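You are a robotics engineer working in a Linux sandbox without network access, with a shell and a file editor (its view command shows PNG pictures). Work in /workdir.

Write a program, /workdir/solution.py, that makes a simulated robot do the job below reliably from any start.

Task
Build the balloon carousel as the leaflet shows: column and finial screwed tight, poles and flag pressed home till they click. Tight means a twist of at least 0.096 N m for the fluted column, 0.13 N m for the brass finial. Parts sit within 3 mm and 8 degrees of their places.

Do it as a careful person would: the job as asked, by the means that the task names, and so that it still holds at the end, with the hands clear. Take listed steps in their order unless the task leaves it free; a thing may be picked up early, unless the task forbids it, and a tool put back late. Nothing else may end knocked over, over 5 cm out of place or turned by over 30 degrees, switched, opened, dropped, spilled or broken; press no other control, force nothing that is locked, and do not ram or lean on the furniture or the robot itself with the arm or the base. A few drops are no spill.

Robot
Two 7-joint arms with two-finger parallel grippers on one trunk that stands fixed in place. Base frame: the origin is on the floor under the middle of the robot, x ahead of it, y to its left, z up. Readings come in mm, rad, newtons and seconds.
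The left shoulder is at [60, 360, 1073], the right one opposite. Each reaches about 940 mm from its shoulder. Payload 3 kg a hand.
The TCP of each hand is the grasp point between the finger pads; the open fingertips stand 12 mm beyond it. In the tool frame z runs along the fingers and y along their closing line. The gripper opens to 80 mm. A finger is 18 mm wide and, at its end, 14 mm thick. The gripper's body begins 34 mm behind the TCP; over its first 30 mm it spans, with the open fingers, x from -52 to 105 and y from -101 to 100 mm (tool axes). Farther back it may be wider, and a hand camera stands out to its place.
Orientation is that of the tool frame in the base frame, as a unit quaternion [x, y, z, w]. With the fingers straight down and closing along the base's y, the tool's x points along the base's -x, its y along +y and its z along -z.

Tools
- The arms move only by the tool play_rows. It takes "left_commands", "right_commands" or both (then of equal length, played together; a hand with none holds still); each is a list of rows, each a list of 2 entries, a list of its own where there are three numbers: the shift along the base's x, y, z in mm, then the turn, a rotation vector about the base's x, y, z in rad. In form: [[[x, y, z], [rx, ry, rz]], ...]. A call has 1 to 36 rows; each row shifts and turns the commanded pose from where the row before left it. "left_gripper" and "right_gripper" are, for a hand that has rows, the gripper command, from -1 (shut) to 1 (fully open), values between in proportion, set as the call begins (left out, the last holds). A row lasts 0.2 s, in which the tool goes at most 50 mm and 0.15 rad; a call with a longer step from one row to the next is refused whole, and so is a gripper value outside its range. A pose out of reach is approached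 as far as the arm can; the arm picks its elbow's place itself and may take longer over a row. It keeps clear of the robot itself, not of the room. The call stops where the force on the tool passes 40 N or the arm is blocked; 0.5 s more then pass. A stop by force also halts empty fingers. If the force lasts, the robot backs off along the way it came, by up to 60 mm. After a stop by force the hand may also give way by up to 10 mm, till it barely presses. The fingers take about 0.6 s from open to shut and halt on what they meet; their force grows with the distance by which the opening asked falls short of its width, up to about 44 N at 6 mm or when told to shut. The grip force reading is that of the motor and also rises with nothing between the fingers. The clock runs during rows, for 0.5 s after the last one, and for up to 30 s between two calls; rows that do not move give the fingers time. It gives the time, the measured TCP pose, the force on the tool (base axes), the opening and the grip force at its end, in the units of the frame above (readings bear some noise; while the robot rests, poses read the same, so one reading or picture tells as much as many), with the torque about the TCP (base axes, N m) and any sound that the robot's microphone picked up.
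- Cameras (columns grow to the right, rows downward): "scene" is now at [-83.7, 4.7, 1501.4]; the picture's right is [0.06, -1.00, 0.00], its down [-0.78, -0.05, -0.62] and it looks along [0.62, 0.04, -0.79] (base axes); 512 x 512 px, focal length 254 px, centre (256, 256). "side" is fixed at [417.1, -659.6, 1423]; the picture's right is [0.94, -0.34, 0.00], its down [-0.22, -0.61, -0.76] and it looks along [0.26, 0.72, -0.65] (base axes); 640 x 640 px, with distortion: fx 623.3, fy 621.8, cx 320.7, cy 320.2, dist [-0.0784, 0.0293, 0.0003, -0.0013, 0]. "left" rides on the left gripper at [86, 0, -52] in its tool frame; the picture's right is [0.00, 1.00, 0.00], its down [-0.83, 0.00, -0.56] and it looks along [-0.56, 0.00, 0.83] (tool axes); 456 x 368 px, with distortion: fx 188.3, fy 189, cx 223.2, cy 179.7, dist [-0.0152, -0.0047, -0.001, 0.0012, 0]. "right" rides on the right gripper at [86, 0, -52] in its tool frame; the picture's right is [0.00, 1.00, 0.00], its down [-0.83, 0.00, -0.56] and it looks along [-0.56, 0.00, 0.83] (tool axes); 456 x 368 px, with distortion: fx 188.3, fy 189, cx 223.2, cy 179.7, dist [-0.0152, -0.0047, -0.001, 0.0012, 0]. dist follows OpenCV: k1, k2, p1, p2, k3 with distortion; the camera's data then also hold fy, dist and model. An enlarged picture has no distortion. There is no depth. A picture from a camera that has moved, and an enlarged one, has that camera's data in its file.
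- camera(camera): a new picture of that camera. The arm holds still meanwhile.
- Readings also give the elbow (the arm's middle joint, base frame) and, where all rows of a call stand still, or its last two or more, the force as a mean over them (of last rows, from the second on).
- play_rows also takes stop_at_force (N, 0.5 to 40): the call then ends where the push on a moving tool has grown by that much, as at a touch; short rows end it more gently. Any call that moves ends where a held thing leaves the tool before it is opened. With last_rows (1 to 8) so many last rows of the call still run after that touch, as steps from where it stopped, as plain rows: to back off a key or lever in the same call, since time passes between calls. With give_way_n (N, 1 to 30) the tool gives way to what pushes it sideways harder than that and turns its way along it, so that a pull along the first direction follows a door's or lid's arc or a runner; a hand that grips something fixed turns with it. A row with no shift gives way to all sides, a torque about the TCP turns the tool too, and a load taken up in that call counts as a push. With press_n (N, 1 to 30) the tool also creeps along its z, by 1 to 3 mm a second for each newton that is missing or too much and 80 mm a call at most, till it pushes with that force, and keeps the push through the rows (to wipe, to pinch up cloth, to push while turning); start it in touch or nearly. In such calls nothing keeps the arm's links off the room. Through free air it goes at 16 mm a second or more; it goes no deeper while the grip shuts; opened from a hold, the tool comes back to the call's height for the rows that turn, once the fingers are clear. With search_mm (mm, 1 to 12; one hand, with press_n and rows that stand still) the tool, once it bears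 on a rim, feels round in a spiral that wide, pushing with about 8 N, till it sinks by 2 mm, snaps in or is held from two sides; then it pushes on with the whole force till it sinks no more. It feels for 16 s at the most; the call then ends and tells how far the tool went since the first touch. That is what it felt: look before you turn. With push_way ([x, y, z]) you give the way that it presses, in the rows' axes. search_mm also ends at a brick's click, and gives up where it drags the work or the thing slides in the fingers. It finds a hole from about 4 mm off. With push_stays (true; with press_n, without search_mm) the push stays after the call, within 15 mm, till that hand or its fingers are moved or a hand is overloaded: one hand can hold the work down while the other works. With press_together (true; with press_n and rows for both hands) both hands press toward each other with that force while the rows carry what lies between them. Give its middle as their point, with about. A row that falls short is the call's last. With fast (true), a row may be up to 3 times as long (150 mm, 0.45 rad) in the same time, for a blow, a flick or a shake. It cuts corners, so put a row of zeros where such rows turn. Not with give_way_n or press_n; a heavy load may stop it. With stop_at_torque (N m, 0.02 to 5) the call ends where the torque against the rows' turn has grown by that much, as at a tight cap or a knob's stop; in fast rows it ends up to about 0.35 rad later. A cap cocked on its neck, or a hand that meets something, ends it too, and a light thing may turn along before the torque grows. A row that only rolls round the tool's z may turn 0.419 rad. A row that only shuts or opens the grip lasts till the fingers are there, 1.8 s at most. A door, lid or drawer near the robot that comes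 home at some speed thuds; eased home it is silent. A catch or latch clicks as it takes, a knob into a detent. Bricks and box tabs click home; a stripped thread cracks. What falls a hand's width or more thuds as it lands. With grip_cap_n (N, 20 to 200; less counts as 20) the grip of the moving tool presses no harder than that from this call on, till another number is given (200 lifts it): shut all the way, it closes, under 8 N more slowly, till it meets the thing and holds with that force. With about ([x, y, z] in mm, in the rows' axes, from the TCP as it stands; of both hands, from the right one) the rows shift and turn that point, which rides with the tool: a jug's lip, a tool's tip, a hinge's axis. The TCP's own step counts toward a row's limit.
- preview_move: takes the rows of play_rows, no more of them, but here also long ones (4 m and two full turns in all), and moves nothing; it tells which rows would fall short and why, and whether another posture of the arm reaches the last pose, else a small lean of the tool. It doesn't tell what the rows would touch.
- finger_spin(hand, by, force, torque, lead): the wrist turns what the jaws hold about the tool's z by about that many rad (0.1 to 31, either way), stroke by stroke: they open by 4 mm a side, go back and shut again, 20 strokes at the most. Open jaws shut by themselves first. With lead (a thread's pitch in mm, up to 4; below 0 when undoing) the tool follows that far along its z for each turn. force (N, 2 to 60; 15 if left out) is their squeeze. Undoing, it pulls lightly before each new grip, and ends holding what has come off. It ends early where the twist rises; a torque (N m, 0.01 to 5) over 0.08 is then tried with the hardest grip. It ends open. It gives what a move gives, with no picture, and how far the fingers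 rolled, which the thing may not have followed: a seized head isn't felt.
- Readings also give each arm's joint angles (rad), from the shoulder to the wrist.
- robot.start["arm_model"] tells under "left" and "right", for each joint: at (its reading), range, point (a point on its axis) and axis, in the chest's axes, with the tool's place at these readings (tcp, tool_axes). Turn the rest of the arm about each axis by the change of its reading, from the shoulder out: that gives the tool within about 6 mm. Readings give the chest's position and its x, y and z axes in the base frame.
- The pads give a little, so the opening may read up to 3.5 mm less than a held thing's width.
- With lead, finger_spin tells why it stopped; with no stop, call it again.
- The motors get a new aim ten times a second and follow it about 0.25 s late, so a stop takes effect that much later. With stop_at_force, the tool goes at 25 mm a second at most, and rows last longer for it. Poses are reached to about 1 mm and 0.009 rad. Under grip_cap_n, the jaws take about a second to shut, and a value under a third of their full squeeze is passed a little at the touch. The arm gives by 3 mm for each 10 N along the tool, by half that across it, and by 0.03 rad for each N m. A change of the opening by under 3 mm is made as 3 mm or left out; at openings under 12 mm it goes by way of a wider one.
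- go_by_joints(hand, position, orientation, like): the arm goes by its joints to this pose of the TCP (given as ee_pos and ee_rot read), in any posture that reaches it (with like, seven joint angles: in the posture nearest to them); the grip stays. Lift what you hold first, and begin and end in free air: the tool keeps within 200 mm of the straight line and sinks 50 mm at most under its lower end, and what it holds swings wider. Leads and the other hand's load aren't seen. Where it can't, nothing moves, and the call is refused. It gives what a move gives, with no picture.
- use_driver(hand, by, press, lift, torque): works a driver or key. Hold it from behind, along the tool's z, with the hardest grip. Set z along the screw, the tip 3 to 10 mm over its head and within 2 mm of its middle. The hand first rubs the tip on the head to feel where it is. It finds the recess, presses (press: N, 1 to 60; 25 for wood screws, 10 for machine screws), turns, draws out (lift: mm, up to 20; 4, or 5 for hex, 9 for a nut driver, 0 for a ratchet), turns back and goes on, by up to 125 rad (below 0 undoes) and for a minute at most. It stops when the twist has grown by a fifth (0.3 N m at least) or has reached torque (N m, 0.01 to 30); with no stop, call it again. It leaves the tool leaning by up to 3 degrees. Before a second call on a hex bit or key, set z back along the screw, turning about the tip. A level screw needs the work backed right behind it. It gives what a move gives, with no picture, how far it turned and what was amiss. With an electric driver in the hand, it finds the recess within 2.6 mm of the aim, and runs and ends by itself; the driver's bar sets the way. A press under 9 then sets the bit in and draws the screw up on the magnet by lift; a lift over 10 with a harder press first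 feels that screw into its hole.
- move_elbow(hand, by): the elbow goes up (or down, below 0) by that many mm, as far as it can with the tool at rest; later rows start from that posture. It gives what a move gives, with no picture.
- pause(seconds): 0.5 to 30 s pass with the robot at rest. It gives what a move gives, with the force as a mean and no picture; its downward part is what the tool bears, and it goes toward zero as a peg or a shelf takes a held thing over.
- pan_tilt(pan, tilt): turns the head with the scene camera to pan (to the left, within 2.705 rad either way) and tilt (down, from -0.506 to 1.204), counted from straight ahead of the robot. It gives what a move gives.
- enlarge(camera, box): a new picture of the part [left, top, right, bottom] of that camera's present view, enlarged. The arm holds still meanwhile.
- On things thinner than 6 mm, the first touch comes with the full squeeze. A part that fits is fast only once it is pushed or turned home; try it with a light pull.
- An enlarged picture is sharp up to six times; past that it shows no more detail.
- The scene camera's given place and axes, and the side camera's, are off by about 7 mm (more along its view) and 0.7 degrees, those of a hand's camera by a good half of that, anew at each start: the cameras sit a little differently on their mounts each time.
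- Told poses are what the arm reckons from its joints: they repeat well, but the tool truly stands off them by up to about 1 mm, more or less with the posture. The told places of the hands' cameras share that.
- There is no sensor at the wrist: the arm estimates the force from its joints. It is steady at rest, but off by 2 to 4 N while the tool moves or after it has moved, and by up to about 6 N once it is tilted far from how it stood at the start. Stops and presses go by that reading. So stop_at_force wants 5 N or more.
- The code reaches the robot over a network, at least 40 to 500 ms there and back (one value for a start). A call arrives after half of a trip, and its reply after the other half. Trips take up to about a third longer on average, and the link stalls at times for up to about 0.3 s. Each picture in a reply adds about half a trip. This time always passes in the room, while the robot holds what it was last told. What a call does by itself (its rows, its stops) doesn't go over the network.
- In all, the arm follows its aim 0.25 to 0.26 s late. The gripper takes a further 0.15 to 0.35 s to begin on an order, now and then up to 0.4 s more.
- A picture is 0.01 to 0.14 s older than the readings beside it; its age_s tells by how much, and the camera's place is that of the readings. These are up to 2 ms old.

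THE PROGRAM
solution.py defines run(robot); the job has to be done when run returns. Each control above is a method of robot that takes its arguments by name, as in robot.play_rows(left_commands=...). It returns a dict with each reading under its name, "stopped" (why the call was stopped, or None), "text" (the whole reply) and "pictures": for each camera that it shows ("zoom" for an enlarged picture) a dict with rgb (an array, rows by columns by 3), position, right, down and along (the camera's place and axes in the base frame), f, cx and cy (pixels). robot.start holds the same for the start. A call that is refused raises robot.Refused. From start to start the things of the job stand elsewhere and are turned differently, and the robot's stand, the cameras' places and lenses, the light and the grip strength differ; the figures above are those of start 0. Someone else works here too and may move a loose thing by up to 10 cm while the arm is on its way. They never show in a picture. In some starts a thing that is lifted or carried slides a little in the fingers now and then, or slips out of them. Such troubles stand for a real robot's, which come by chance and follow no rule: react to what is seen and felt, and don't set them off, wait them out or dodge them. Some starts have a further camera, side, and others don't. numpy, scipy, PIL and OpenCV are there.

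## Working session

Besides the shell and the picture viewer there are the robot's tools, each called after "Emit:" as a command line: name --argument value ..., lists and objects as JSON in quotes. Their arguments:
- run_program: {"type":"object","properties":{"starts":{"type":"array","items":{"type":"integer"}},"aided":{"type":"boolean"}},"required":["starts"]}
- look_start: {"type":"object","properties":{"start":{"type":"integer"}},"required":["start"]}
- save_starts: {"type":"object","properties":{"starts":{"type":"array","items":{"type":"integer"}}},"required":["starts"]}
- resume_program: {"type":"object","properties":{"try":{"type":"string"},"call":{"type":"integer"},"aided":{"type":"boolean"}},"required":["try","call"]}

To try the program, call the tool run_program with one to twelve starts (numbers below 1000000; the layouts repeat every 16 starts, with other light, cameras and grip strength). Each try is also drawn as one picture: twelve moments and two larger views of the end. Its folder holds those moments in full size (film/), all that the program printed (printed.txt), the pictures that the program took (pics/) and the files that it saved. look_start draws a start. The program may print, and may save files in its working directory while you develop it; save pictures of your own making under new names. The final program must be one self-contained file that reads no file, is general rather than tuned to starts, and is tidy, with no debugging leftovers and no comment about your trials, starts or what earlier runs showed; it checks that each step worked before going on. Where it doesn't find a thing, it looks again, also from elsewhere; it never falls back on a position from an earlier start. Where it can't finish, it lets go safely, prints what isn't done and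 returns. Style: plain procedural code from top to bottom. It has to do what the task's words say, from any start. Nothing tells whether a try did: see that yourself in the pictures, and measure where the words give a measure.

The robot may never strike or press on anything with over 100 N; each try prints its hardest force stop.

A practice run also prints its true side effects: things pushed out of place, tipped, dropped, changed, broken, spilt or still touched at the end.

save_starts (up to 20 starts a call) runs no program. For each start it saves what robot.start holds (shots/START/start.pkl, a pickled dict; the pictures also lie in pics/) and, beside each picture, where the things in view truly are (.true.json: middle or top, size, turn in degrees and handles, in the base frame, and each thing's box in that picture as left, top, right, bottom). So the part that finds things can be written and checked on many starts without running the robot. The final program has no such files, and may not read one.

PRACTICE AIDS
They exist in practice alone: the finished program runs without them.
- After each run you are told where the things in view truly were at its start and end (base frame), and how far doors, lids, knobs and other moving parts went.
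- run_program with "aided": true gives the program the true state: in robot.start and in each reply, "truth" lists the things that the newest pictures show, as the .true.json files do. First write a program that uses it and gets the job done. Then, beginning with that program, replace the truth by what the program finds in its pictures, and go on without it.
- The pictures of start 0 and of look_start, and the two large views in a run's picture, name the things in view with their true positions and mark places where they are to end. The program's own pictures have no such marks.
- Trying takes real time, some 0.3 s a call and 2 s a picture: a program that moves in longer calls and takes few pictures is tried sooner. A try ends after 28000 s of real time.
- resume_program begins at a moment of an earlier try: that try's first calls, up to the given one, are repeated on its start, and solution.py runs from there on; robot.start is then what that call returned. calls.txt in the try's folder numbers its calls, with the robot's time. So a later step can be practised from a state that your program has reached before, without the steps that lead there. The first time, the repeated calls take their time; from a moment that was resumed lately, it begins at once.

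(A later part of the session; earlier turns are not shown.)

```bash
cd /workdir && cut -c1-220 runs/047_start89/trace.txt | grep -v "^      " | head -150
```

```text
   180  120   locate [2] column  -> 4.35 <[860.2 158.3 732.9] h13 t90.7>
   180  120  look_closely column  -> None 
   180  120  pick_up column {..}  -> False {}
   180  120   pick_up column {..} [-0.8 -0.4  0.   0.4  0.8]  -> False {}
   180  120  shift_aside column  -> False 
   199  130   lower left 50.48  -> 3.58 z [883.6 185.6 733.8] F [-1.4, -1.3, -0.7] op 0.0 clicked False
   206  134  push_out column  -> True 
   214  141    search [2] column arr(9261, 3)  -> (<[837.3  99.7 734.9] h-153 t91.9>,0.60) 
   214  141   locate [2] column  -> 29.34 <[837.3  99.7 734.9] h-153 t91.9>
   214  141  look_closely column  -> None 
   214  141  pick_up column {..}  -> False {}
   214  141   pick_up column {..} [-0.8 -0.4  0.   0.4  0.8]  -> False {}
   214  141  shift_aside column  -> False 
   238  152   lower left 51.66  -> 3.36 z [872.9 127.1 734.2] F [-5.9, 0.3, 8.3] op 0.0 clicked False
   243  156  push_out column  -> True 
   260  165    search [2] column arr(9261, 3)  -> (None,0.00) 
   260  165   locate [2] column  -> ! <[817.3  29.7 734.9] h-153 t91.9>
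   260  165  look_closely column  -> ! 
   260  165 fit_part column  -> ! 
>>>>>> Looking again: the column is not where it was.
   265  168 back_off   -> None 
   289  197   base_turn [4] 3.14  -> -0.00 
   289  197  find_base [16]  -> None 
   289  197  search [16] canopy arr(353045, 3)  -> (<[615.4 258.6 719. ] h31 t0.1>,0.70) 
   289  197  search [16] balloon red arr(353045, 3)  -> (<[ 862.3 -136.4  719.1] h44 t0.0>,0.56) 
   289  197  search [16] balloon blue arr(353045, 3)  -> (<[ 802.  -115.5  718.8] h48 t0.0>,0.54) 
   289  197  search [16] balloon yellow arr(353045, 3)  -> (<[550.9 -75.1 719.1] h-161 t0.0>,0.56) 
   289  197  search [16] balloon green arr(353045, 3)  -> (<[688.  -95.4 718.1] h126 t0.0>,0.53) 
   289  197  search [16] column arr(840350, 3)  -> (<[838.2  99.1 733.3] h-160 t91.1>,0.57) 
   289  197  search [16] pole 1 arr(353045, 3)  -> (<[ 756.3 -219.3  726.3] h143 t0.1>,0.77) 
   289  197  search [16] pole 2 arr(353045, 3)  -> (<[ 696.9 -211.6  726.4] h110 t0.1>,0.74) 
   289  197  search [16] pole 3 arr(353045, 3)  -> (<[ 815.9 -227.4  726.3] h121 t0.0>,0.75) 
   289  197  search [16] pole 4 arr(353045, 3)  -> (<[ 636.8 -203.4  726.7] h-71 t0.1>,0.77) 
   289  197  search [16] finial arr(353045, 3)  -> (<[694.8 372.9 718.7] h-1 t0.0>,0.76) 
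   289  197  search [16] flag arr(353045, 3)  -> (<[603.3  95.7 725.6] h-124 t88.9>,0.57) 
   289  197 take_stock 1  -> None 
   323  203   locate [2] column  -> 2.02 <[838.9 100.3 731.8] h-159 t90.7>
   323  203  look_closely column  -> None 
   323  203  pick_up column {..}  -> False {}
   323  203   pick_up column {..} [-0.8 -0.4  0.   0.4  0.8]  -> False {}
   323  203  shift_aside column  -> False 
   347  214   lower left 48.58  -> 3.78 z [873.  129.1 734.3] F [-1.6, -0.1, -0.6] op 0.0 clicked False
   354  218  push_out column  -> True 
   371  227    search [2] column arr(9261, 3)  -> (<[816.8  51.8 733.2] h-145 t90.4>,0.62) 
   371  227   locate [2] column  -> 38.19 <[816.8  51.8 733.2] h-145 t90.4>
   371  227  look_closely column  -> None 
   371  227  pick_up column {..}  -> False {}
   371  227   pick_up column {..} [-0.8 -0.4  0.   0.4  0.8]  -> False {}
   371  227  shift_aside column  -> False 
   379  232    locate [1] balloon red  -> 1.84 <[ 860.9 -137.3  719.9] h44 t0.0>
   388  237    lower right 47.74  -> -0.36 z [ 861.8 -136.5  754.5] F [-2.1, 1.1, -0.4] op 43.0 clicked False
   390  238   pick_up balloon red {..} arr(8,)  -> True right w 29.8 slant -34 <[20.   0.1 28.3] h103 t145.7>
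   398  243    carry {..}  -> 23 
   402  244    lower right 36.10 6  -> 0.80 z [620.5 -82.3 754.5] F [-1.7, 1.1, 1.7] op 29.8 clicked False
   405  246   lay_down {..}  -> None 
   405  246  shift_aside balloon red  -> True 
   416  253   locate [2] column  -> 4.31 <[819.6  52.1 729.9] h-146 t89.9>
   416  253  look_closely column  -> None 
   416  253  pick_up column {..}  -> False {}
   416  253   pick_up column {..} [-0.8 -0.4  0.   0.4  0.8]  -> False {}
   416  253  shift_aside column  -> False 
   440  263   lower left 46.15  -> 2.95 z [860.5  69.6 734.4] F [-3.2, -0.2, 2.7] op 0.0 clicked False
   446  267  push_out column  -> True 
   464  276    search [2] column arr(9261, 3)  -> (<[790.8  15.8 744.3] h-122 t96.6>,0.37) 
   464  276   locate [2] column  -> 42.92 <[790.8  15.8 744.3] h-122 t96.6>
   464  276  look_closely column  -> None 
   464  276  pick_up column {..}  -> False {}
   481  284    locate [1] column  -> 6.64 <[795.4  18.8 740.6] h-126 t95.2>
   481  284   pick_up column {..} [-0.8 -0.4  0.   0.4  0.8]  -> False {}
   481  284  shift_aside column  -> False 
   496  290   lower left 56.32  -> 3.52 z [823.5  53.5 733.5] F [-2.3, -0.7, -0.6] op 0.0 clicked False
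   501  294  push_out column  -> True 
   501  294 fit_part column  -> ! 
>>>>>> Looking again: there is no way to take the column.
   506  297 back_off   -> None 
   537  328   base_turn [4] 3.14  -> -0.00 
   537  328  find_base [16]  -> None 
   537  328  search [16] canopy arr(353045, 3)  -> (<[615.4 258.5 719.7] h31 t0.0>,0.79) 
   537  328  search [16] balloon red arr(353045, 3)  -> (<[620.9 -81.7 719.1] h-24 t0.0>,0.50) 
   537  328  search [16] balloon blue arr(353045, 3)  -> (<[ 802.  -115.5  719.1] h37 t0.0>,0.54) 
   537  328  search [16] balloon yellow arr(353045, 3)  -> (<[551.5 -75.5 719.1] h-147 t0.0>,0.62) 
   537  328  search [16] balloon green arr(353045, 3)  -> (<[688.3 -94.8 718.8] h113 t0.0>,0.51) 
   537  328  search [16] column arr(840350, 3)  -> (<[790.   11.9 732.4] h49 t90.7>,0.60) 
   537  328  search [16] pole 1 arr(353045, 3)  -> (<[ 756.7 -219.2  726.1] h13 t0.1>,0.71) 
   537  328  search [16] pole 2 arr(353045, 3)  -> (<[ 816.4 -227.6  726.1] h15 t0.0>,0.70) 
   537  328  search [16] pole 3 arr(353045, 3)  -> (<[ 697.4 -211.5  725.7] h15 t0.1>,0.75) 
   537  328  search [16] pole 4 arr(353045, 3)  -> (<[ 637.4 -203.6  725.7] h88 t0.0>,0.75) 
   537  328  search [16] finial arr(353045, 3)  -> (<[694.7 372.6 718.6] h50 t0.0>,0.79) 
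   537  328  search [16] flag arr(353045, 3)  -> (<[604.3  95.9 727.2] h-126 t97.3>,0.64) 
   537  328 take_stock 2  -> None 
   581  336   locate [2] column  -> 4.81 <[792.8   8.8 731.7] h48 t89.6>
   581  336  look_closely column  -> None 
   581  336  pick_up column {..}  -> False {}
   598  344    locate [1] column  -> 2.60 <[791.1  10.6 731.5] h48 t89.8>
   607  348    lower left 48.90  -> 3.90 z [833.4 -25.4 734.7] F [0.2, -1.7, -1.8] op 36.5 clicked False
   609  350   pick_up column {..} [-0.8 -0.4  0.   0.4  0.8]  -> True left w 22.7 slant 124 <[-47.5  -0.1 -27.5] h-93 t55.9>
   623  356    carry {..}  -> 10 
   628  358    lower left 35.26 6  -> 1.66 z [713.  180.8 735.9] F [-1.6, -1.5, 5.1] op 22.7 clicked False
   631  360   lay_down {..}  -> None 
   631  360  shift_aside column  -> True 
   637  364   locate [2] column  -> 4.40 <[725.5 232.9 730.4] h-14 t87.8>
   637  364  look_closely column  -> None 
   642  367   locate [1] column  -> 4.69 <[725.3 233.5 731.5] h-13 t90.1>
   652  373   lower left 48.63  -> 3.93 z [713.3 180.  734.6] F [-1.3, -1.0, 0.9] op 36.8 clicked False
   654  375  pick_up column {..}  -> True left w 22.7 slant -56 <[42.8  0.  34.3] h93 t124.3>
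   657  377   carry {..}  -> ! 
   657  377  put_on column  -> ! 
   657  377 fit_part column  -> ! 
>>>>>> Looking again: stopped in row 2 (left hand): the held thing left the tool; the commanded pose is now the measured one.
   662  381 back_off   -> None 
   690  411   base_turn [3] 3.14  -> -0.00 
   690  411  find_base [16]  -> None 
   690  411  search [16] canopy arr(353045, 3)  -> (<[615.5 258.5 719.6] h121 t0.0>,0.74) 
   690  411  search [16] balloon red arr(353045, 3)  -> (<[620.9 -81.9 718. ] h-50 t0.0>,0.53) 
   690  411  search [16] balloon blue arr(353045, 3)  -> (<[ 801.8 -115.1  719.1] h-46 t0.0>,0.52) 
   690  411  search [16] balloon yellow arr(353045, 3)  -> (<[551.4 -74.3 717.8] h105 t0.0>,0.58) 
   690  411  search [16] balloon green arr(353045, 3)  -> (<[687.8 -95.2 718.4] h63 t0.0>,0.56) 
   690  411  search [16] column arr(840350, 3)  -> (<[720.6 249.8 734.7] h158 t92.1>,0.65) 
   690  411  search [16] pole 1 arr(353045, 3)  -> (<[ 696.6 -211.   726.4] h134 t0.1>,0.72) 
   690  411  search [16] pole 2 arr(353045, 3)  -> (<[ 756.  -219.1  726.5] h-147 t0.1>,0.74) 
   690  411  search [16] pole 3 arr(353045, 3)  -> (<[ 636.7 -203.1  726.5] h107 t0.0>,0.78) 
   690  411  search [16] pole 4 arr(353045, 3)  -> (<[ 815.7 -227.2  726.7] h-46 t0.0>,0.73) 
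   690  411  search [16] finial arr(353045, 3)  -> (<[694.8 372.8 718.7] h97 t0.0>,0.70) 
   690  411  search [16] flag arr(353045, 3)  -> (<[603.8  96.3 726.6] h-124 t93.6>,0.67) 
   690  411 take_stock 3  -> None 
   724  416   locate [2] column  -> 2.11 <[721.  249.3 732.7] h163 t90.6>
   724  416  look_closely column  -> None 
   729  419   locate [1] column  -> 1.72 <[721.4 248.1 733.9] h159 t91.4>
   739  425   lower left 50.91  -> 3.91 z [707.3 195.1 734.7] F [-0.7, -1.2, 1.7] op 36.3 clicked False
   742  427  pick_up column {..}  -> True left w 23.1 slant -57 <[43.9  0.  32.8] h-152 t123.1>
   749  431   carry {..}  -> 9 
   749  432    fit_load {..} False  -> (<[692.1  25.5 787.8] h-91 t1.1>,0.67) 
   749  432    fit_load {..} True  -> (<[692.1  25.5 787.8] h-91 t1.1>,0.67) 
   749  432   look_at_load   -> None <[41.3  0.3 35.7] h-152 t123.9><[691.6  24.8 787.9] h-90 t1.2>
   749  433     base_turn [1] 0.60  -> 0.00 
   749  433     fit [1] base <[689.2  27.8 719. ] h134 t0.0> [1] [6] riders=[0] -> (<[689.   28.2 719.5] h134 t0.0>,0.78) 
   749  433    look_at_base left  -> True <[689.   28.2 719.5] h134 t0.0>
   749  433   look_at_seat [ 0.  0. 42.]  -> [689.05  28.24 761.53] 
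   751  435    fit_load {..} False  -> (<[690.1  27.8 790. ] h-91 t0.9>,0.71) 
   751  435    fit_load {..} True  -> (<[690.1  27.8 790. ] h-91 t0.9>,0.71) 
   751  435   look_at_load   -> None <[40.2  0.2 36.9] h-153 t124.9><[689.3  26.9 789.5] h-91 t0.9>
   751  436     base_turn [1] 0.60  -> -0.02 
   751  436     fit [1] base <[689.   27.9 719. ] h134 t0.0> [1] [6] riders=[0] -> (<[689.   28.4 719.6] h134 t0.0>,0.79) 
   751  436    look_at_base left  -> True <[689.   28.4 719.6] h134 t0.0>
   751  436   look_at_seat [ 0.  0. 42.]  -> [689.02  28.36 761.63] 
   760  443   lower left 17.42 6  -> 4.92 z [686.4  33.4 819.1] F [-0.4, -3.3, 0.1] op 22.9 clicked False
   760  444    fit_load {..} False  -> (<[689.3  26.2 765.2] h-91 t0.5>,0.75) 
   760  444    fit_load {..} True  -> (<[689.3  26.2 765.2] h-91 t0.5>,0.75) 
   760  444   look_at_load   -> None <[39.7  0.2 37.7] h-153 t125.6><[688.7  25.8 764.9] h-91 t0.5>
   765  446  put_on column  -> None 
```

View /workdir/runs/047_start89/film.png

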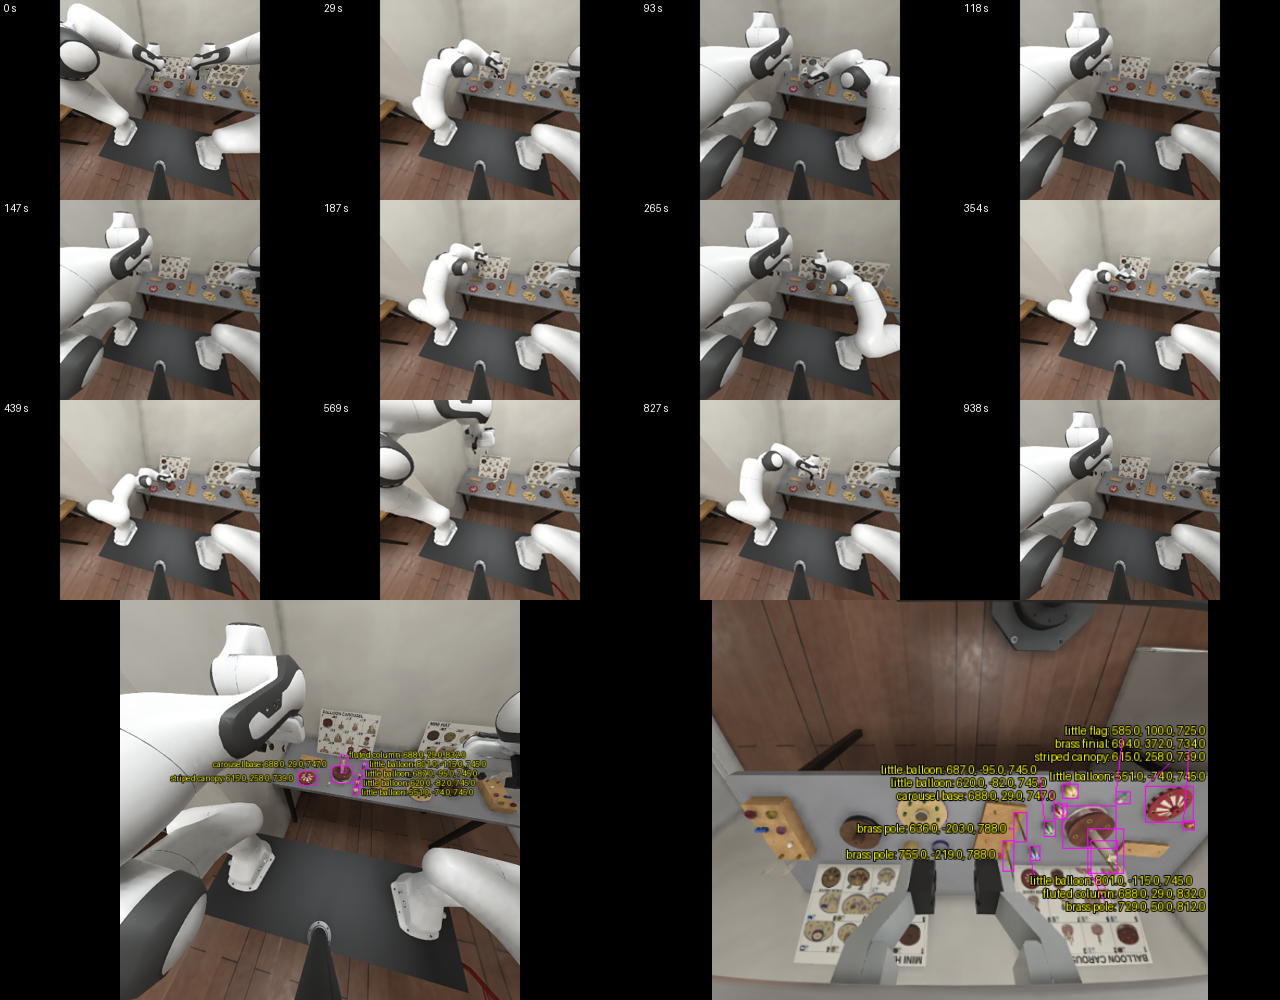

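```bash
cd /workdir && grep -n "\*\*\*" runs/047_start89/trace.txt | cut -c1-220; cut -c1-200 runs/047_start89/trace.txt | grep -v "^      " | sed -n 150,230p
```

```text
15:            *** 154 play_rows ['stopped in row 4 (left hand): the force on the tool passed its limit at 40 N (the readings']
77:            *** 262 play_rows ['stopped in row 20 (left hand): the force on the tool passed its limit at 40 N (the reading']
127:            *** REFUSED 353 go_by_joints it found no way there; nothing moved
137:            *** 377 play_rows ['heard: thud', 'stopped in row 2 (left hand): the held thing left the tool; the commanded pose is now the ']
212:            *** 464 finger_spin ['826.7', 'fingers rolled: 13.003']
213:            *** 468 finger_spin ['862.3', 'fingers rolled: 5.515', 'stopped: the twist at the wrist rose to the torque asked for']
237:            *** 516 play_rows ['heard: snap']
   765  446  put_on column  -> None 
   765  447     base_turn [1] 0.60  -> 0.02 
   765  447     fit [1] base <[688.7  27.6 719. ] h134 t0.0> [1] [6] riders=[0] -> (<[689.   27.9 719. ] h134 t0.0>,0.86) 
   765  447    look_at_base left  -> True <[689.   27.9 719. ] h134 t0.0>
   765  448    fit [1] column <[688.6  27.8 764.3] h-91 t0.0> [1] [6] pivot=0 -> (<[688.7  27.9 764.3] h-91 t0.2>,0.70) 
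   765  448   gauge left column  -> True 
   765  448  inspect left column  -> None <[ 0.   0.  45.3] h135 t0.0>
   773  453     base_turn [1] 0.60  -> 0.02 
   773  453     fit [1] base <[688.6  29.3 719. ] h134 t0.0> [1] [6] riders=[0] -> (<[688.6  29.5 719. ] h134 t0.0>,0.89) 
   773  453    look_at_base left  -> True <[688.6  29.5 719. ] h134 t0.0>
   773  454    fit [1] column <[688.6  29.5 764.3] h-91 t0.0> [1] [6] pivot=0 -> (<[688.5  29.7 765.1] h-91 t0.3>,0.82) 
   773  454   gauge left column  -> True 
   773  455    fit [1] column <[687.9  29.2 765.1] h-91 t0.0> [1] [6] reaches=(1.50,1,0.60,0.40) -> (<[687.6  29.  765.2] h-91 t0.0>,0.70) 
   773  455   look_at_tip left column  -> [687.6   28.99 904.2 ] 
   782  459   lower left 59.70  -> -0.30 z [688.1  29.4 870.6] F [-0.4, -1.9, 0.1] op 37.0 clicked False
   785  463  come_down_on column swing=-2.40 -> left 
   869  473  run_down left column  -> None 
   887  488  tighten left column  -> 0.21 
   890  491     base_turn [1] 0.60  -> -0.32 
   890  491     fit [1] base <[687.9  29.8 719. ] h134 t0.0> [1] [6] riders=[0] -> (<[687.8  29.9 719.3] h135 t0.0>,0.64) 
   890  491     fit [1] base <[687.9  29.8 719. ] h116 t0.0> [1] [6] riders=[0] -> (<[687.9  29.9 719.2] h117 t0.0>,0.86) 
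   890  491    look_at_base left  -> True <[687.9  29.9 719.2] h117 t0.0>
   890  492    fit [1] column <[687.8  29.8 760.1] h-109 t0.0> [1] [6] pivot=0 -> (<[687.8  29.9 762.7] h-109 t0.8>,0.79) 
   890  492   gauge left column  -> True 
   890  492  inspect left column  -> None <[ 0.   0.  43.4] h135 t0.0>
   890  492 fit_part column  -> None 
   905  499   locate [1] pole 1  -> 0.89 <[ 695.8 -211.4  726.7] h134 t0.0>
   910  501   lower right 44.91  -> 0.01 z [ 696.2 -211.4  836.7] F [-0.5, 0.9, 0.5] op 18.9 clicked False
   912  502  pick_up pole 1 {..}  -> True right w 5.2 slant 0 <[  0.    0.  110.1] h61 t180.0>
   917  505   carry {..}  -> 72 
   917  506    fit_load {..} False  -> (<[729.2  50.  777.7] h117 t0.5>,0.82) 
   917  506   look_at_load   -> None <[ -0.3   0.  109.8] h61 t179.9><[729.3  50.6 778.6] h117 t0.5>
   917  507     base_turn [1] 0.60  -> 0.00 
   917  507     fit [1] base <[688.2  28.1 720. ] h117 t0.0> [1] [6] riders=[0] -> (<[688.1  28.2 720.2] h117 t0.0>,0.87) 
   917  507    look_at_base right  -> True <[688.1  28.2 720.2] h117 t0.0>
   917  507   look_at_seat [  0. -46.  31.]  -> [729.2   48.92 751.19] 
   924  513   lower right 16.18 6  -> 2.48 z [730.4  49.4 862. ] F [-1.9, 0.3, 7.3] op 5.2 clicked False
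   924  514    fit_load {..} False  -> (<[729.9  48.8 751.9] h117 t0.3>,0.84) 
   924  514   look_at_load   -> None <[  0.   -0.4 109.8] h61 t179.7><[729.9  49.7 752.2] h117 t0.3>
   929  516   press right  -> None z [729.9  49.6 861.1] F [-3.4, -0.6, 16.9] op 5.2 clicked True
   932  518  put_on pole 1  -> None 
   932  519     base_turn [1] 0.60  -> 0.02 
   932  519     fit [1] base <[688.1  28.5 720. ] h117 t0.0> [1] [6] riders=[1] -> (<[688.   28.4 720.3] h117 t0.0>,0.85) 
   932  519    look_at_base right  -> True <[688.   28.4 720.3] h117 t0.0>
   932  520    fit [1] pole <[729.1  49.1 750.9] h116 t0.0> [1] [6] pivot=0 -> (<[729.1  49.1 750.1] h116 t0.6>,0.85) 
   932  520   gauge right pole 1  -> True 
   932  520  inspect right pole 1  -> None <[  0. -46.  31.] h-0 t0.0>
   932  520 fit_part pole 1  -> None 
   938  523 finish   -> None 
>>>>>> left []
```

```bash
cd /workdir && cat dev/calls.py; python3 dev/calls.py 047_start89 125 158 | cut -c1-230
```

```text
import pickle,sys,numpy as np
def calls(run):
    out=[]; f=open(f'/workdir/runs/{run}/calls.pkl','rb')
    while True:
        try: out.append(pickle.load(f))
        except EOFError: return out
if __name__=='__main__':
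    run,a,b=sys.argv[1],int(sys.argv[2]),int(sys.argv[3]); want=sys.argv[4:] 
    for c in calls(run):
        if a<=c['n']<=b:
            if 'refused' in c: print(c['n'],'REFUSED',c['args']); continue
            k=c['args']; o=c['out']; h=k.get('hand') or k.get('camera') or ('left' if 'left_commands' in k else 'right')
            rows=k.get(h+'_commands'); s=''
            if rows: r=np.array(rows).sum(0); s=f"{len(rows)}x {r[0].round(1)} {r[1].round(2)}"
            opts={a:(round(b,2) if isinstance(b,float) else b) for a,b in k.items() if 'commands' not in a and a not in('hand','camera','position','orientation','like','push_way','box')}
            if c['name']=='enlarge': print(c['n'],'enlarge',h,c['stack'][-1])
            else: print(c['n'],c['name'][:5],h[0],s,opts,'->',o[h+'_ee_pos'],'F',o[h+'_force'],'Tz',o[h+'_ft_torque'][2],'op',o[h+'_opening'],(o['stopped'] or '')[:70])
            for t in o.get('truth',[]):
                if any(w in t['name'] for w in want): print('        ',t['name'],t['centre'],t['yaw'],t['tilt'])
125 play_ l 1x [-0.4  0.1 -0.4] [ 0. -0.  0.] {} -> [883.5, 187.0, 780.4] F [-0.4, -0.2, -1.0] Tz -0.05 op 0.0 
126 play_ l 1x [-0.8 -1.1 -0.1] [0. 0. 0.] {} -> [881.7, 184.9, 779.6] F [0.0, -1.0, -1.6] Tz -0.07 op 0.0 
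127 play_ l 1x [1.  1.  0.7] [0. 0. 0.] {} -> [882.7, 185.9, 780.7] F [-0.3, -1.5, -2.5] Tz 0.01 op 0.0 
128 play_ l 22x [  0.    0.  -50.5] [0. 0. 0.] {'stop_at_force': 7} -> [883.3, 185.7, 735.0] F [-0.2, -0.5, -1.5] Tz 0.01 op 0.0 stopped in row 22 (left hand): the force on the tool changed by as muc
129 play_ l 3x [ 0.   0.  -4.8] [0. 0. 0.] {'stop_at_force': 8} -> [883.8, 185.6, 733.8] F [0.5, -2.4, 2.9] Tz 0.09 op 0.0 
130 play_ l 2x [ 0.   0.  -3.6] [0. 0. 0.] {'stop_at_force': 9} -> [883.6, 185.6, 733.8] F [-1.4, -1.3, -0.7] Tz 0.09 op 0.0 stopped in row 2 (left hand): the force on the tool changed by as much
131 play_ l 1x [0.  0.  1.5] [0. 0. 0.] {} -> [883.8, 185.5, 735.0] F [-0.6, -1.2, -1.6] Tz 0.01 op 0.0 
132 play_ l 16x [-21.2 -74.3   0. ] [0. 0. 0.] {'stop_at_force': 14} -> [862.7, 111.9, 735.3] F [-0.4, 0.5, -3.1] Tz -0.08 op 0.0 
133 play_ l 1x [1.4 4.8 0. ] [0. 0. 0.] {} -> [863.5, 116.7, 734.6] F [0.2, -1.0, -2.2] Tz 0.04 op 0.0 
134 play_ l 5x [ 0.  0. 45.] [0. 0. 0.] {} -> [863.8, 117.2, 780.0] F [0.2, -0.2, -2.7] Tz -0.07 op 0.0 
135 go_by l  {} -> [813.4, 66.6, 849.3] F [0.5, -0.8, -1.8] Tz -0.08 op 0.0 
136 play_ l 1x [ -0.1   0.2 -19.9] [-0.  0.  0.] {} -> [813.1, 67.1, 829.8] F [0.3, -0.6, -2.0] Tz 0.0 op 0.0 
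137 enlarge left look_closely
138 play_ l 3x [ 0.4 -0.5 75.9] [-0. -0. -0.] {} -> [813.2, 66.1, 906.0] F [-0.1, -1.1, -1.9] Tz 0.02 op 0.0 
139 go_by l  {} -> [794.5, -2.3, 910.4] F [-0.6, -0.9, -1.5] Tz 0.01 op 0.0 
140 play_ l 2x [  0.3   0.4 -44.7] [-0.  0.  0.] {} -> [795.0, -1.8, 865.4] F [-1.5, 0.1, -0.8] Tz 0.01 op 0.0 
141 enlarge left look_closely
142 play_ l 1x [0. 0. 0.] [0. 0. 0.] {'left_gripper': -1.0} -> [795.0, -1.8, 865.9] F [-1.0, -0.7, -0.1] Tz -0.04 op 0.0 
143 play_ l 2x [ 0.4 -0.7 46. ] [-0.  0. -0.] {} -> [795.4, -2.6, 912.3] F [-0.4, -1.6, -2.2] Tz -0.12 op 0.0 
144 go_by l  {} -> [834.2, 57.1, 918.9] F [-1.2, -0.8, -1.8] Tz -0.06 op 0.0 
145 go_by l  {} -> [852.4, 132.3, 933.3] F [-0.4, -1.2, -2.5] Tz 0.05 op 0.0 
146 play_ l 6x [  19.9   -5.1 -150.5] [ 0. -0.  0.] {} -> [872.8, 127.4, 782.6] F [0.0, -1.2, -2.1] Tz 0.03 op 0.0 
147 play_ l 1x [-0.5 -0.2  0.2] [-0.  0. -0.] {} -> [872.8, 127.4, 782.8] F [-0.1, -1.2, -1.8] Tz 0.03 op 0.0 
148 play_ l 1x [-0.5 -0.2  0. ] [0. 0. 0.] {} -> [871.8, 126.9, 782.6] F [0.1, -1.6, -1.5] Tz 0.01 op 0.0 
149 play_ l 1x [0.5 0.3 0.2] [0. 0. 0.] {} -> [871.8, 127.0, 782.5] F [0.0, -1.4, -1.5] Tz 0.01 op 0.0 
150 play_ l 1x [0.5 0.2 0.3] [0. 0. 0.] {} -> [872.7, 127.1, 782.5] F [-0.6, -0.9, -1.7] Tz 0.06 op 0.0 
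151 play_ l 22x [  0.    0.  -51.7] [0. 0. 0.] {'stop_at_force': 7} -> [872.8, 127.1, 734.2] F [-2.1, -0.7, 3.3] Tz 0.06 op 0.0 
152 play_ l 2x [ 0.   0.  -3.4] [0. 0. 0.] {'stop_at_force': 8} -> [872.9, 127.1, 734.2] F [-5.9, 0.3, 8.3] Tz 0.06 op 0.0 
153 play_ l 1x [0. 0. 5.] [0. 0. 0.] {} -> [872.9, 127.1, 734.2] F [-0.6, -1.2, 1.3] Tz 0.08 op 0.0 
154 play_ l 16x [-21.2 -74.3   0. ] [0. 0. 0.] {'stop_at_force': 14} -> [870.6, 120.1, 734.5] F [0.0, -1.9, -0.9] Tz 0.03 op 10.1 stopped in row 4 (left hand): the force on the tool passed its limit a
155 play_ l 1x [1.4 4.8 0. ] [0. 0. 0.] {} -> [871.9, 125.5, 734.4] F [0.0, -1.7, -1.9] Tz 0.02 op 0.0 
156 play_ l 5x [ 0.  0. 47.] [0. 0. 0.] {} -> [871.7, 125.2, 780.9] F [0.0, -0.7, -0.7] Tz -0.05 op 0.0 
157 play_ l 6x [-19.5   5.6 149.3] [0. 0. 0.] {} -> [852.6, 131.8, 929.6] F [0.6, -0.4, -2.4] Tz -0.04 op 0.0 
158 go_by l  {} -> [629.7, 213.0, 1187.2] F [0.8, -0.8, -2.2] Tz -0.07 op 0.0 
```

```bash
cd /workdir && python3 dev/calls.py 047_start89 208 219 | cut -c1-230;  python3 dev/calls.py 047_start89 254 296 | cut -c1-230; python3 dev/calls.py 047_start89 344 378 | cut -c1-230;
```

```text
208 play_ l 6x [  19.5   -5.4 -150.3] [ 0.    0.   -0.01] {} -> [872.3, 128.4, 778.8] F [1.4, -0.5, -2.9] Tz -0.01 op 0.0 
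209 play_ l 1x [0. 0. 1.] [-0.   -0.01  0.01] {} -> [872.2, 128.0, 780.5] F [0.7, -1.5, -2.3] Tz 0.04 op 0.0 
210 play_ l 1x [ 0.1  0.4 -0.7] [0. 0. 0.] {} -> [872.3, 128.1, 780.4] F [0.5, -1.2, -2.2] Tz 0.03 op 0.0 
211 play_ l 1x [ 0.   0.3 -0.6] [0. 0. 0.] {} -> [872.0, 129.0, 779.6] F [0.3, -0.5, -1.7] Tz 0.0 op 0.0 
212 play_ l 1x [ 0.3 -0.6  0.2] [0. 0. 0.] {} -> [873.2, 128.4, 779.1] F [0.9, -0.3, -2.1] Tz -0.04 op 0.0 
213 play_ l 21x [  0.    0.  -48.6] [0. 0. 0.] {'stop_at_force': 7} -> [872.9, 129.0, 734.3] F [-0.3, -0.5, -1.6] Tz 0.16 op 0.0 stopped in row 21 (left hand): the force on the tool changed by as muc
214 play_ l 2x [ 0.   0.  -3.8] [0. 0. 0.] {'stop_at_force': 8} -> [873.0, 129.1, 734.3] F [-1.6, -0.1, -0.6] Tz 0.15 op 0.0 stopped in row 2 (left hand): the force on the tool changed by as much
215 play_ l 1x [0.  0.  1.5] [0. 0. 0.] {} -> [872.9, 128.6, 735.7] F [-0.6, -0.7, -2.5] Tz 0.09 op 0.0 
216 play_ l 16x [-21.2 -74.3   0. ] [0. 0. 0.] {'stop_at_force': 14} -> [852.0, 55.3, 735.9] F [0.7, 0.8, -1.1] Tz -0.01 op 0.0 
217 play_ l 1x [1.4 4.8 0. ] [0. 0. 0.] {} -> [853.4, 59.4, 736.0] F [0.5, 0.0, -1.8] Tz 0.06 op 0.0 
218 play_ l 5x [ 0.   0.  44.3] [0. 0. 0.] {} -> [852.8, 59.4, 780.1] F [0.6, -1.5, -2.3] Tz -0.02 op 0.0 
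219 play_ l 6x [-17.7   7.6 151.6] [-0. -0.  0.] {} -> [835.5, 67.5, 931.7] F [0.1, -0.6, -1.4] Tz 0.01 op 0.0 
254 play_ r 2x [-0.3 -0.1 45. ] [ 0.  0. -0.] {} -> [789.2, 1.4, 911.3] F [-2.6, 0.8, -3.0] Tz 0.0 op 43.9 
255 go_by r  {} -> [643.5, -249.0, 1169.0] F [-0.6, 1.3, 0.3] Tz -0.06 op 43.9 
256 go_by r  {} -> [340.1, -380.4, 1159.8] F [-0.2, 0.6, 0.0] Tz 0.05 op 43.9 
257 play_ l 1x [0. 0. 0.] [0. 0. 0.] {'left_gripper': -1.0} -> [340.0, 259.6, 1160.0] F [-1.0, -1.8, -0.2] Tz -0.06 op 0.0 
258 go_by l  {} -> [629.4, 183.8, 1163.2] F [0.1, -1.0, -0.8] Tz -0.03 op 0.0 
259 go_by l  {} -> [841.2, 75.0, 927.8] F [-0.7, -1.3, -1.3] Tz 0.11 op 0.0 
260 play_ l 6x [  18.6   -6.7 -149.6] [ 0. -0.  0.] {} -> [859.3, 67.6, 779.1] F [0.7, -2.6, -2.6] Tz 0.12 op 0.0 
261 play_ l 1x [ 0.5  0.7 -0.9] [-0.  0.  0.] {} -> [859.9, 68.3, 777.6] F [1.1, -1.7, -1.5] Tz 0.07 op 0.0 
262 play_ l 20x [  0.    0.  -46.1] [0. 0. 0.] {'stop_at_force': 7} -> [860.4, 69.4, 734.4] F [0.1, -1.3, -1.9] Tz 0.1 op 0.0 stopped in row 20 (left hand): the force on the tool passed its limit 
263 play_ l 2x [ 0.   0.  -2.9] [0. 0. 0.] {'stop_at_force': 8} -> [860.5, 69.6, 734.4] F [-3.2, -0.2, 2.7] Tz 0.09 op 0.0 
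264 play_ l 1x [0. 0. 5.] [0. 0. 0.] {} -> [860.4, 69.7, 736.2] F [0.0, -1.7, -2.1] Tz 0.06 op 0.0 
265 play_ l 12x [-21.7 -54.2   0. ] [0. 0. 0.] {'stop_at_force': 14} -> [838.6, 15.5, 736.4] F [-0.5, -0.6, -1.9] Tz -0.01 op 0.0 
266 play_ l 1x [1.9 4.6 0. ] [0. 0. 0.] {} -> [840.6, 20.0, 736.4] F [-1.0, -1.1, -1.8] Tz -0.01 op 0.0 
267 play_ l 5x [ 0.   0.  41.7] [0. 0. 0.] {} -> [840.9, 20.6, 777.7] F [-0.9, -0.2, -1.9] Tz -0.02 op 0.0 
268 play_ l 6x [-18.1   8.8 149.8] [ 0.  0. -0.] {} -> [822.3, 29.0, 926.8] F [0.7, -0.3, -2.5] Tz 0.04 op 0.0 
269 go_by l  {} -> [624.0, 174.1, 1171.2] F [-0.1, -0.2, -1.2] Tz -0.06 op 0.0 
270 go_by l  {} -> [339.5, 259.6, 1160.6] F [-0.3, 0.1, 0.5] Tz -0.08 op 0.0 
271 go_by r  {} -> [630.6, -276.3, 1158.0] F [-2.8, -0.5, 0.2] Tz 0.01 op 43.9 
272 go_by r  {} -> [808.5, -86.1, 913.1] F [-1.9, -0.4, -0.3] Tz 0.03 op 43.9 
273 play_ r 3x [ -0.1  -0.3 -74.9] [-0.  0. -0.] {} -> [808.7, -86.9, 838.6] F [-2.3, -0.1, -0.2] Tz -0.03 op 43.9 
274 enlarge right look_closely
275 go_by r  {} -> [802.7, -31.4, 838.3] F [-2.1, -0.1, -1.0] Tz -0.1 op 43.9 
276 enlarge right look_closely
277 play_ r 3x [-0.3  0.3 75.1] [ 0. -0. -0.] {} -> [802.9, -30.1, 913.4] F [-1.1, 0.5, -0.7] Tz -0.05 op 43.9 
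278 go_by r  {} -> [649.1, -263.3, 1176.3] F [0.0, 1.5, -0.5] Tz -0.04 op 43.9 
279 go_by r  {} -> [340.2, -380.0, 1159.6] F [-0.5, 1.0, 0.0] Tz -0.06 op 43.9 
280 play_ l 1x [0. 0. 0.] [0. 0. 0.] {'left_gripper': -0.08} -> [339.8, 259.4, 1160.5] F [-1.1, -1.5, 0.6] Tz 0.0 op 37.0 
281 go_by l  {} -> [619.2, 149.9, 1166.0] F [-1.5, -0.5, -0.1] Tz -0.04 op 37.0 
282 go_by l  {} -> [809.5, -1.0, 905.8] F [-0.2, -0.1, -1.6] Tz 0.04 op 37.0 
283 play_ l 4x [ 1.000e-01  6.000e-01 -1.102e+02] [ 0. -0.  0.] {} -> [809.2, -0.0, 796.6] F [0.2, -0.2, -0.2] Tz 0.02 op 37.0 
284 enlarge left pick_up
285 play_ l 1x [0. 0. 0.] [0. 0. 0.] {'left_gripper': -1.0} -> [809.3, -0.1, 795.5] F [0.2, -0.2, -1.3] Tz 0.03 op 0.0 
286 go_by l  {} -> [822.8, 53.3, 806.7] F [-0.9, -0.1, -2.0] Tz -0.04 op 0.0 
287 play_ l 1x [  0.4   0.2 -19.7] [ 0.   -0.01  0.  ] {} -> [823.5, 53.6, 787.7] F [-0.2, -1.0, -1.4] Tz -0.06 op 0.0 
288 play_ l 1x [-0.3 -0.1 -0.7] [-0.    0.01  0.  ] {} -> [823.2, 53.5, 786.3] F [-0.6, -0.4, -0.9] Tz 0.0 op 0.0 
289 play_ l 24x [  0.    0.  -56.3] [0. 0. 0.] {'stop_at_force': 7} -> [823.4, 53.5, 733.5] F [-2.3, -0.3, -0.9] Tz 0.2 op 0.0 stopped in row 24 (left hand): the force on the tool changed by as muc
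290 play_ l 2x [ 0.   0.  -3.5] [0. 0. 0.] {'stop_at_force': 8} -> [823.5, 53.5, 733.5] F [-2.3, -0.7, -0.6] Tz 0.2 op 0.0 stopped in row 2 (left hand): the force on the tool changed by as much
291 play_ l 1x [0.  0.  1.5] [0. 0. 0.] {} -> [823.1, 53.5, 734.6] F [-2.6, -0.6, -1.0] Tz 0.12 op 0.0 
292 play_ l 7x [  0.  -34.5   0. ] [0. 0. 0.] {'stop_at_force': 14} -> [822.7, 19.2, 734.1] F [-0.8, -1.4, -0.2] Tz 0.11 op 0.0 
293 play_ l 1x [0. 5. 0.] [0. 0. 0.] {} -> [823.0, 23.9, 735.1] F [-1.4, -1.9, -0.1] Tz 0.01 op 0.0 
294 play_ l 6x [ 0.   0.  52.1] [0. 0. 0.] {} -> [823.2, 23.7, 786.6] F [-0.3, -1.0, -2.8] Tz -0.07 op 0.0 
295 pause r  {'seconds': 1} -> [340.3, -379.9, 1159.6] F [-1.4, 0.3, -0.6] Tz -0.09 op 43.9 
296 play_ l 1x [0. 0. 0.] [0. 0. 0.] {'left_gripper': -0.68} -> [823.3, 23.7, 786.5] F [-0.3, -0.9, -2.5] Tz -0.08 op 13.0 
344 enlarge left pick_up
345 play_ l 1x [-1.3  1.1 -1.1] [-0.   -0.    0.01] {} -> [831.9, -26.3, 779.2] F [-0.1, -1.1, -2.1] Tz 0.16 op 36.5 
346 play_ l 1x [0.4 0.4 0.8] [0. 0. 0.] {} -> [832.4, -26.0, 779.7] F [-0.4, -2.1, -1.9] Tz 0.18 op 36.5 
347 play_ l 21x [  0.    0.  -48.9] [0. 0. 0.] {'stop_at_force': 7} -> [833.2, -25.7, 734.7] F [0.1, -1.8, -1.7] Tz 0.21 op 36.8 stopped in row 21 (left hand): the force on the tool changed by as muc
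348 play_ l 2x [ 0.   0.  -3.9] [0. 0. 0.] {'stop_at_force': 8} -> [833.4, -25.4, 734.7] F [0.2, -1.7, -1.8] Tz 0.19 op 36.5 stopped in row 2 (left hand): the force on the tool changed by as much
349 play_ l 1x [0.  0.  1.5] [0. 0. 0.] {} -> [832.3, -25.5, 735.7] F [-0.2, -1.2, -2.3] Tz 0.09 op 36.5 
350 play_ l 1x [0. 0. 0.] [0. 0. 0.] {'left_gripper': -1.0, 'grip_cap_n': 200} -> [832.2, -25.6, 735.6] F [-0.8, -1.2, -2.6] Tz 0.04 op 22.7 
351 play_ l 5x [ 0.   0.  44.2] [0. 0. 0.] {} -> [832.1, -25.5, 779.6] F [1.0, -1.9, -3.0] Tz 0.1 op 22.7 
352 play_ l 3x [-0.6 -0.9 74.6] [-0.  0. -0.] {} -> [832.4, -26.9, 854.4] F [0.6, -1.9, -3.9] Tz 0.01 op 22.7 
353 REFUSED {'hand': 'left', 'position': [788.4948459893028, 100.04096654876696, 808.0479948581648], 'orientation': [0.6739934048899237, 0.7290117407540665, -0.08942193327680471, 0.07923692230678805], 'like': [0.14278433111846317,
353 play_ l 1x [-0.5 -0.4 19.5] [-0.  0. -0.] {} -> [831.8, -26.8, 873.6] F [1.0, -0.8, -2.2] Tz -0.02 op 22.7 
354 go_by l  {} -> [774.5, 81.9, 811.1] F [0.5, -0.8, -1.3] Tz 0.06 op 22.7 
355 go_by l  {} -> [713.1, 180.7, 815.4] F [0.8, -0.5, -1.1] Tz 0.08 op 22.7 
356 play_ l 2x [ -0.1   0.1 -45. ] [ 0. -0. -0.] {} -> [712.8, 180.7, 769.5] F [0.3, -0.2, -1.1] Tz 0.24 op 22.7 
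357 play_ l 16x [  0.    0.  -35.3] [0. 0. 0.] {'stop_at_force': 6} -> [712.8, 180.8, 735.9] F [-0.1, -1.7, 1.0] Tz 0.25 op 22.7 
358 play_ l 1x [ 0.   0.  -1.7] [0. 0. 0.] {'stop_at_force': 7} -> [713.0, 180.8, 735.9] F [-1.6, -1.5, 5.1] Tz 0.24 op 22.7 
359 play_ l 1x [0. 0. 0.] [0. 0. 0.] {'left_gripper': -0.08} -> [712.9, 180.8, 735.9] F [-0.2, -1.6, 0.9] Tz 0.24 op 36.8 
360 play_ l 5x [ 0.   0.  44.2] [0. 0. 0.] {} -> [712.5, 181.0, 777.2] F [-1.0, -1.2, -1.8] Tz 0.18 op 36.8 
361 go_by l  {} -> [695.3, 180.8, 846.8] F [-1.3, -0.4, -1.6] Tz -0.16 op 36.8 
362 enlarge left look_closely
363 go_by l  {} -> [712.2, 168.2, 848.4] F [0.1, -1.0, -0.3] Tz -0.12 op 36.8 
364 enlarge left look_closely
365 play_ l 1x [0. 0. 0.] [0. 0. 0.] {'left_gripper': -0.08} -> [712.1, 168.0, 848.3] F [0.2, -0.9, -0.3] Tz -0.11 op 36.8 
366 go_by l  {} -> [713.1, 179.0, 782.6] F [-0.4, -0.8, 1.4] Tz -0.24 op 36.8 
367 enlarge left pick_up
368 play_ l 1x [ 0.2  0.8 -3. ] [-0.   -0.    0.02] {} -> [712.8, 180.4, 779.1] F [-0.2, -0.9, 0.8] Tz -0.09 op 36.8 
369 play_ l 1x [ 0.5 -0.6  0.5] [0. 0. 0.] {} -> [713.4, 179.1, 780.4] F [0.3, -1.4, 0.5] Tz -0.12 op 36.8 
370 play_ l 1x [-0.1  0.7 -0.8] [0. 0. 0.] {} -> [713.0, 180.1, 779.2] F [0.4, -2.2, 0.3] Tz -0.08 op 36.8 
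371 play_ l 1x [ 0.3 -0.3  0.4] [0. 0. 0.] {} -> [713.1, 180.0, 779.3] F [0.5, -2.2, 0.0] Tz -0.07 op 36.8 
372 play_ l 21x [  0.    0.  -48.6] [0. 0. 0.] {'stop_at_force': 7} -> [713.2, 180.0, 734.6] F [-1.2, -0.9, 0.8] Tz -0.15 op 36.8 stopped in row 21 (left hand): the force on the tool changed by as muc
373 play_ l 2x [ 0.   0.  -3.9] [0. 0. 0.] {'stop_at_force': 8} -> [713.3, 180.0, 734.6] F [-1.3, -1.0, 0.9] Tz -0.18 op 36.8 stopped in row 2 (left hand): the force on the tool changed by as much
374 play_ l 1x [0.  0.  1.5] [0. 0. 0.] {} -> [713.5, 180.1, 735.7] F [-1.3, -0.9, 0.5] Tz -0.25 op 36.8 
375 play_ l 1x [0. 0. 0.] [0. 0. 0.] {'left_gripper': -1.0, 'grip_cap_n': 200} -> [713.4, 180.1, 735.7] F [-1.4, -0.8, 0.7] Tz -0.26 op 22.7 
376 play_ l 5x [ 0.  0. 44.] [0. 0. 0.] {} -> [713.4, 179.9, 779.9] F [0.5, -0.3, -1.2] Tz -0.2 op 22.7 
377 play_ l 2x [ 0.  -0.8 45.2] [ 0.  0. -0.] {} -> [713.2, 179.7, 824.9] F [-2.1, -1.0, 0.4] Tz -0.34 op 0.0 stopped in row 2 (left hand): the held thing left the tool; the comman
378 pause r  {'seconds': 1} -> [340.5, -379.5, 1160.2] F [-1.9, 0.5, -0.7] Tz 0.09 op 79.8 
```

```bash
cd /workdir && cat /tmp/v.py; ls runs/047_start89/pics | head -50; cat dev/fake.py
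```

```text
exec(open('/workdir/dev/fake.py').read())
run=sys.argv[1]; sheet([pic_at(run,int(c))['rgb'] for c in sys.argv[2:]],3,'/tmp/v.png')
135_zoom.json
135_zoom.png
140_zoom.json
140_zoom.png
142_zoom.json
142_zoom.png
162_zoom.json
162_zoom.png
166_zoom.json
166_zoom.png
191_zoom.json
191_zoom.png
193_zoom.json
193_zoom.png
202_zoom.json
202_zoom.png
203_zoom.json
203_zoom.png
204_zoom.json
204_zoom.png
205_zoom.json
205_zoom.png
208_zoom.json
208_zoom.png
209_zoom.json
209_zoom.png
210_zoom.json
210_zoom.png
211_zoom.json
211_zoom.png
218_zoom.json
218_zoom.png
219_zoom.json
219_zoom.png
220_zoom.json
220_zoom.png
221_zoom.json
221_zoom.png
224_zoom.json
224_zoom.png
225_zoom.json
225_zoom.png
226_zoom.json
226_zoom.png
227_zoom.json
227_zoom.png
231_zoom.json
231_zoom.png
234_zoom.json
234_zoom.png
exec(open('/workdir/dev/vt.py').read())
# a kinematic stand-in for the robot, to check plans without the simulator
class Fake:
    def __init__(s,start): s.start=start; s.r=dict(start); s.n=0; s.say=True
    def set(s,h,q):
        p,R=arm_chain(h,q[None])[0]; s.r=dict(s.r); s.r[h+'_joint angles']=q; s.r[h+'_ee_pos']=p[0]; s.r[h+'_ee_rot']=Rotation.from_matrix(R[0]).as_quat(); return s.r
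    def go_by_joints(s,hand,position,orientation,like):
        if s.say: print('  gbj',hand,np.round(position),np.round(like,2))
        return s.set(hand,np.array(like))
    def play_rows(s,**k):
        h='left' if 'left_commands' in k else 'right'; rows=np.array(k[h+'_commands']); q=joints_of(h)[None]; p,R=tool_pose(h)
        for d,w in rows: p=p+d; R=turn(w)@R; q=solve_joints(h,(p[None],R[None]),q)[0]
        if s.say and rows.any(): print('  rows',h,len(rows),p.round())
        if h+'_gripper' in k: s.r=dict(s.r); s.r[h+'_opening']=40*(k[h+'_gripper']+1)
        return s.set(h,q[0])
def load_cal(s):
    cal=pickle.load(open('/tmp/cal.pkl','rb')); D=cal_log(s); r=Fake(dict(D['start'],pictures=None)); begin(r); state['white']={}
    for h in HANDS: b,state['offset'][h],state['white'][h]=cal[s,h]
    things['base']=((cal[s,'left'][0][0]+b[0])/2,b[1]); state['table']=things['base'][0][2]
    return r,D['V'],D['C'],truths(s)
def load_ck(run,call):
    f=glob.glob(f'/workdir/runs/{run}/ck_{call:04d}_*.pkl')[0]
    n,name,st,ar,th,se,lo=pickle.load(open(f,'rb'))
    for a,b in ((state,st),(arms,ar),(things,th),(seats,se),(load,lo)): a.clear(); a.update(b)
    state.setdefault('rims',np.zeros((0,4)))
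    return Fake(state['reading']),name
def pic(run,n):
    import json
    f=sorted(glob.glob(f'/workdir/runs/{run}/pics/*_zoom.png'),key=lambda s:int(s.split('/')[-1].split('_')[0]))[n]; d=json.load(open(f[:-3]+'json')); d['rgb']=cv2.imread(f)[...,::-1].copy(); return d
def pic_at(run,call):
    """the zoom picture taken by a call"""
    L=[l.split() for l in open(f'/workdir/runs/{run}/calls.txt')]
    k=[int(l[0]) for l in L if l[-1]=='enlarge'].index(call)
    return pic(run,k)
from calls import calls
def view_at(run,n):
    """the view taken by a call, with the opening of that time"""
    C=[c for c in calls(run) if 'out' in c and c['n']<=n]; h=C[-1]['args']['camera']
    op=[c['out'][h+'_opening'] for c in C if h+'_opening' in c['out']]
    return make_view(h,pic_at(run,n),op[-1] if op else 80.)
```

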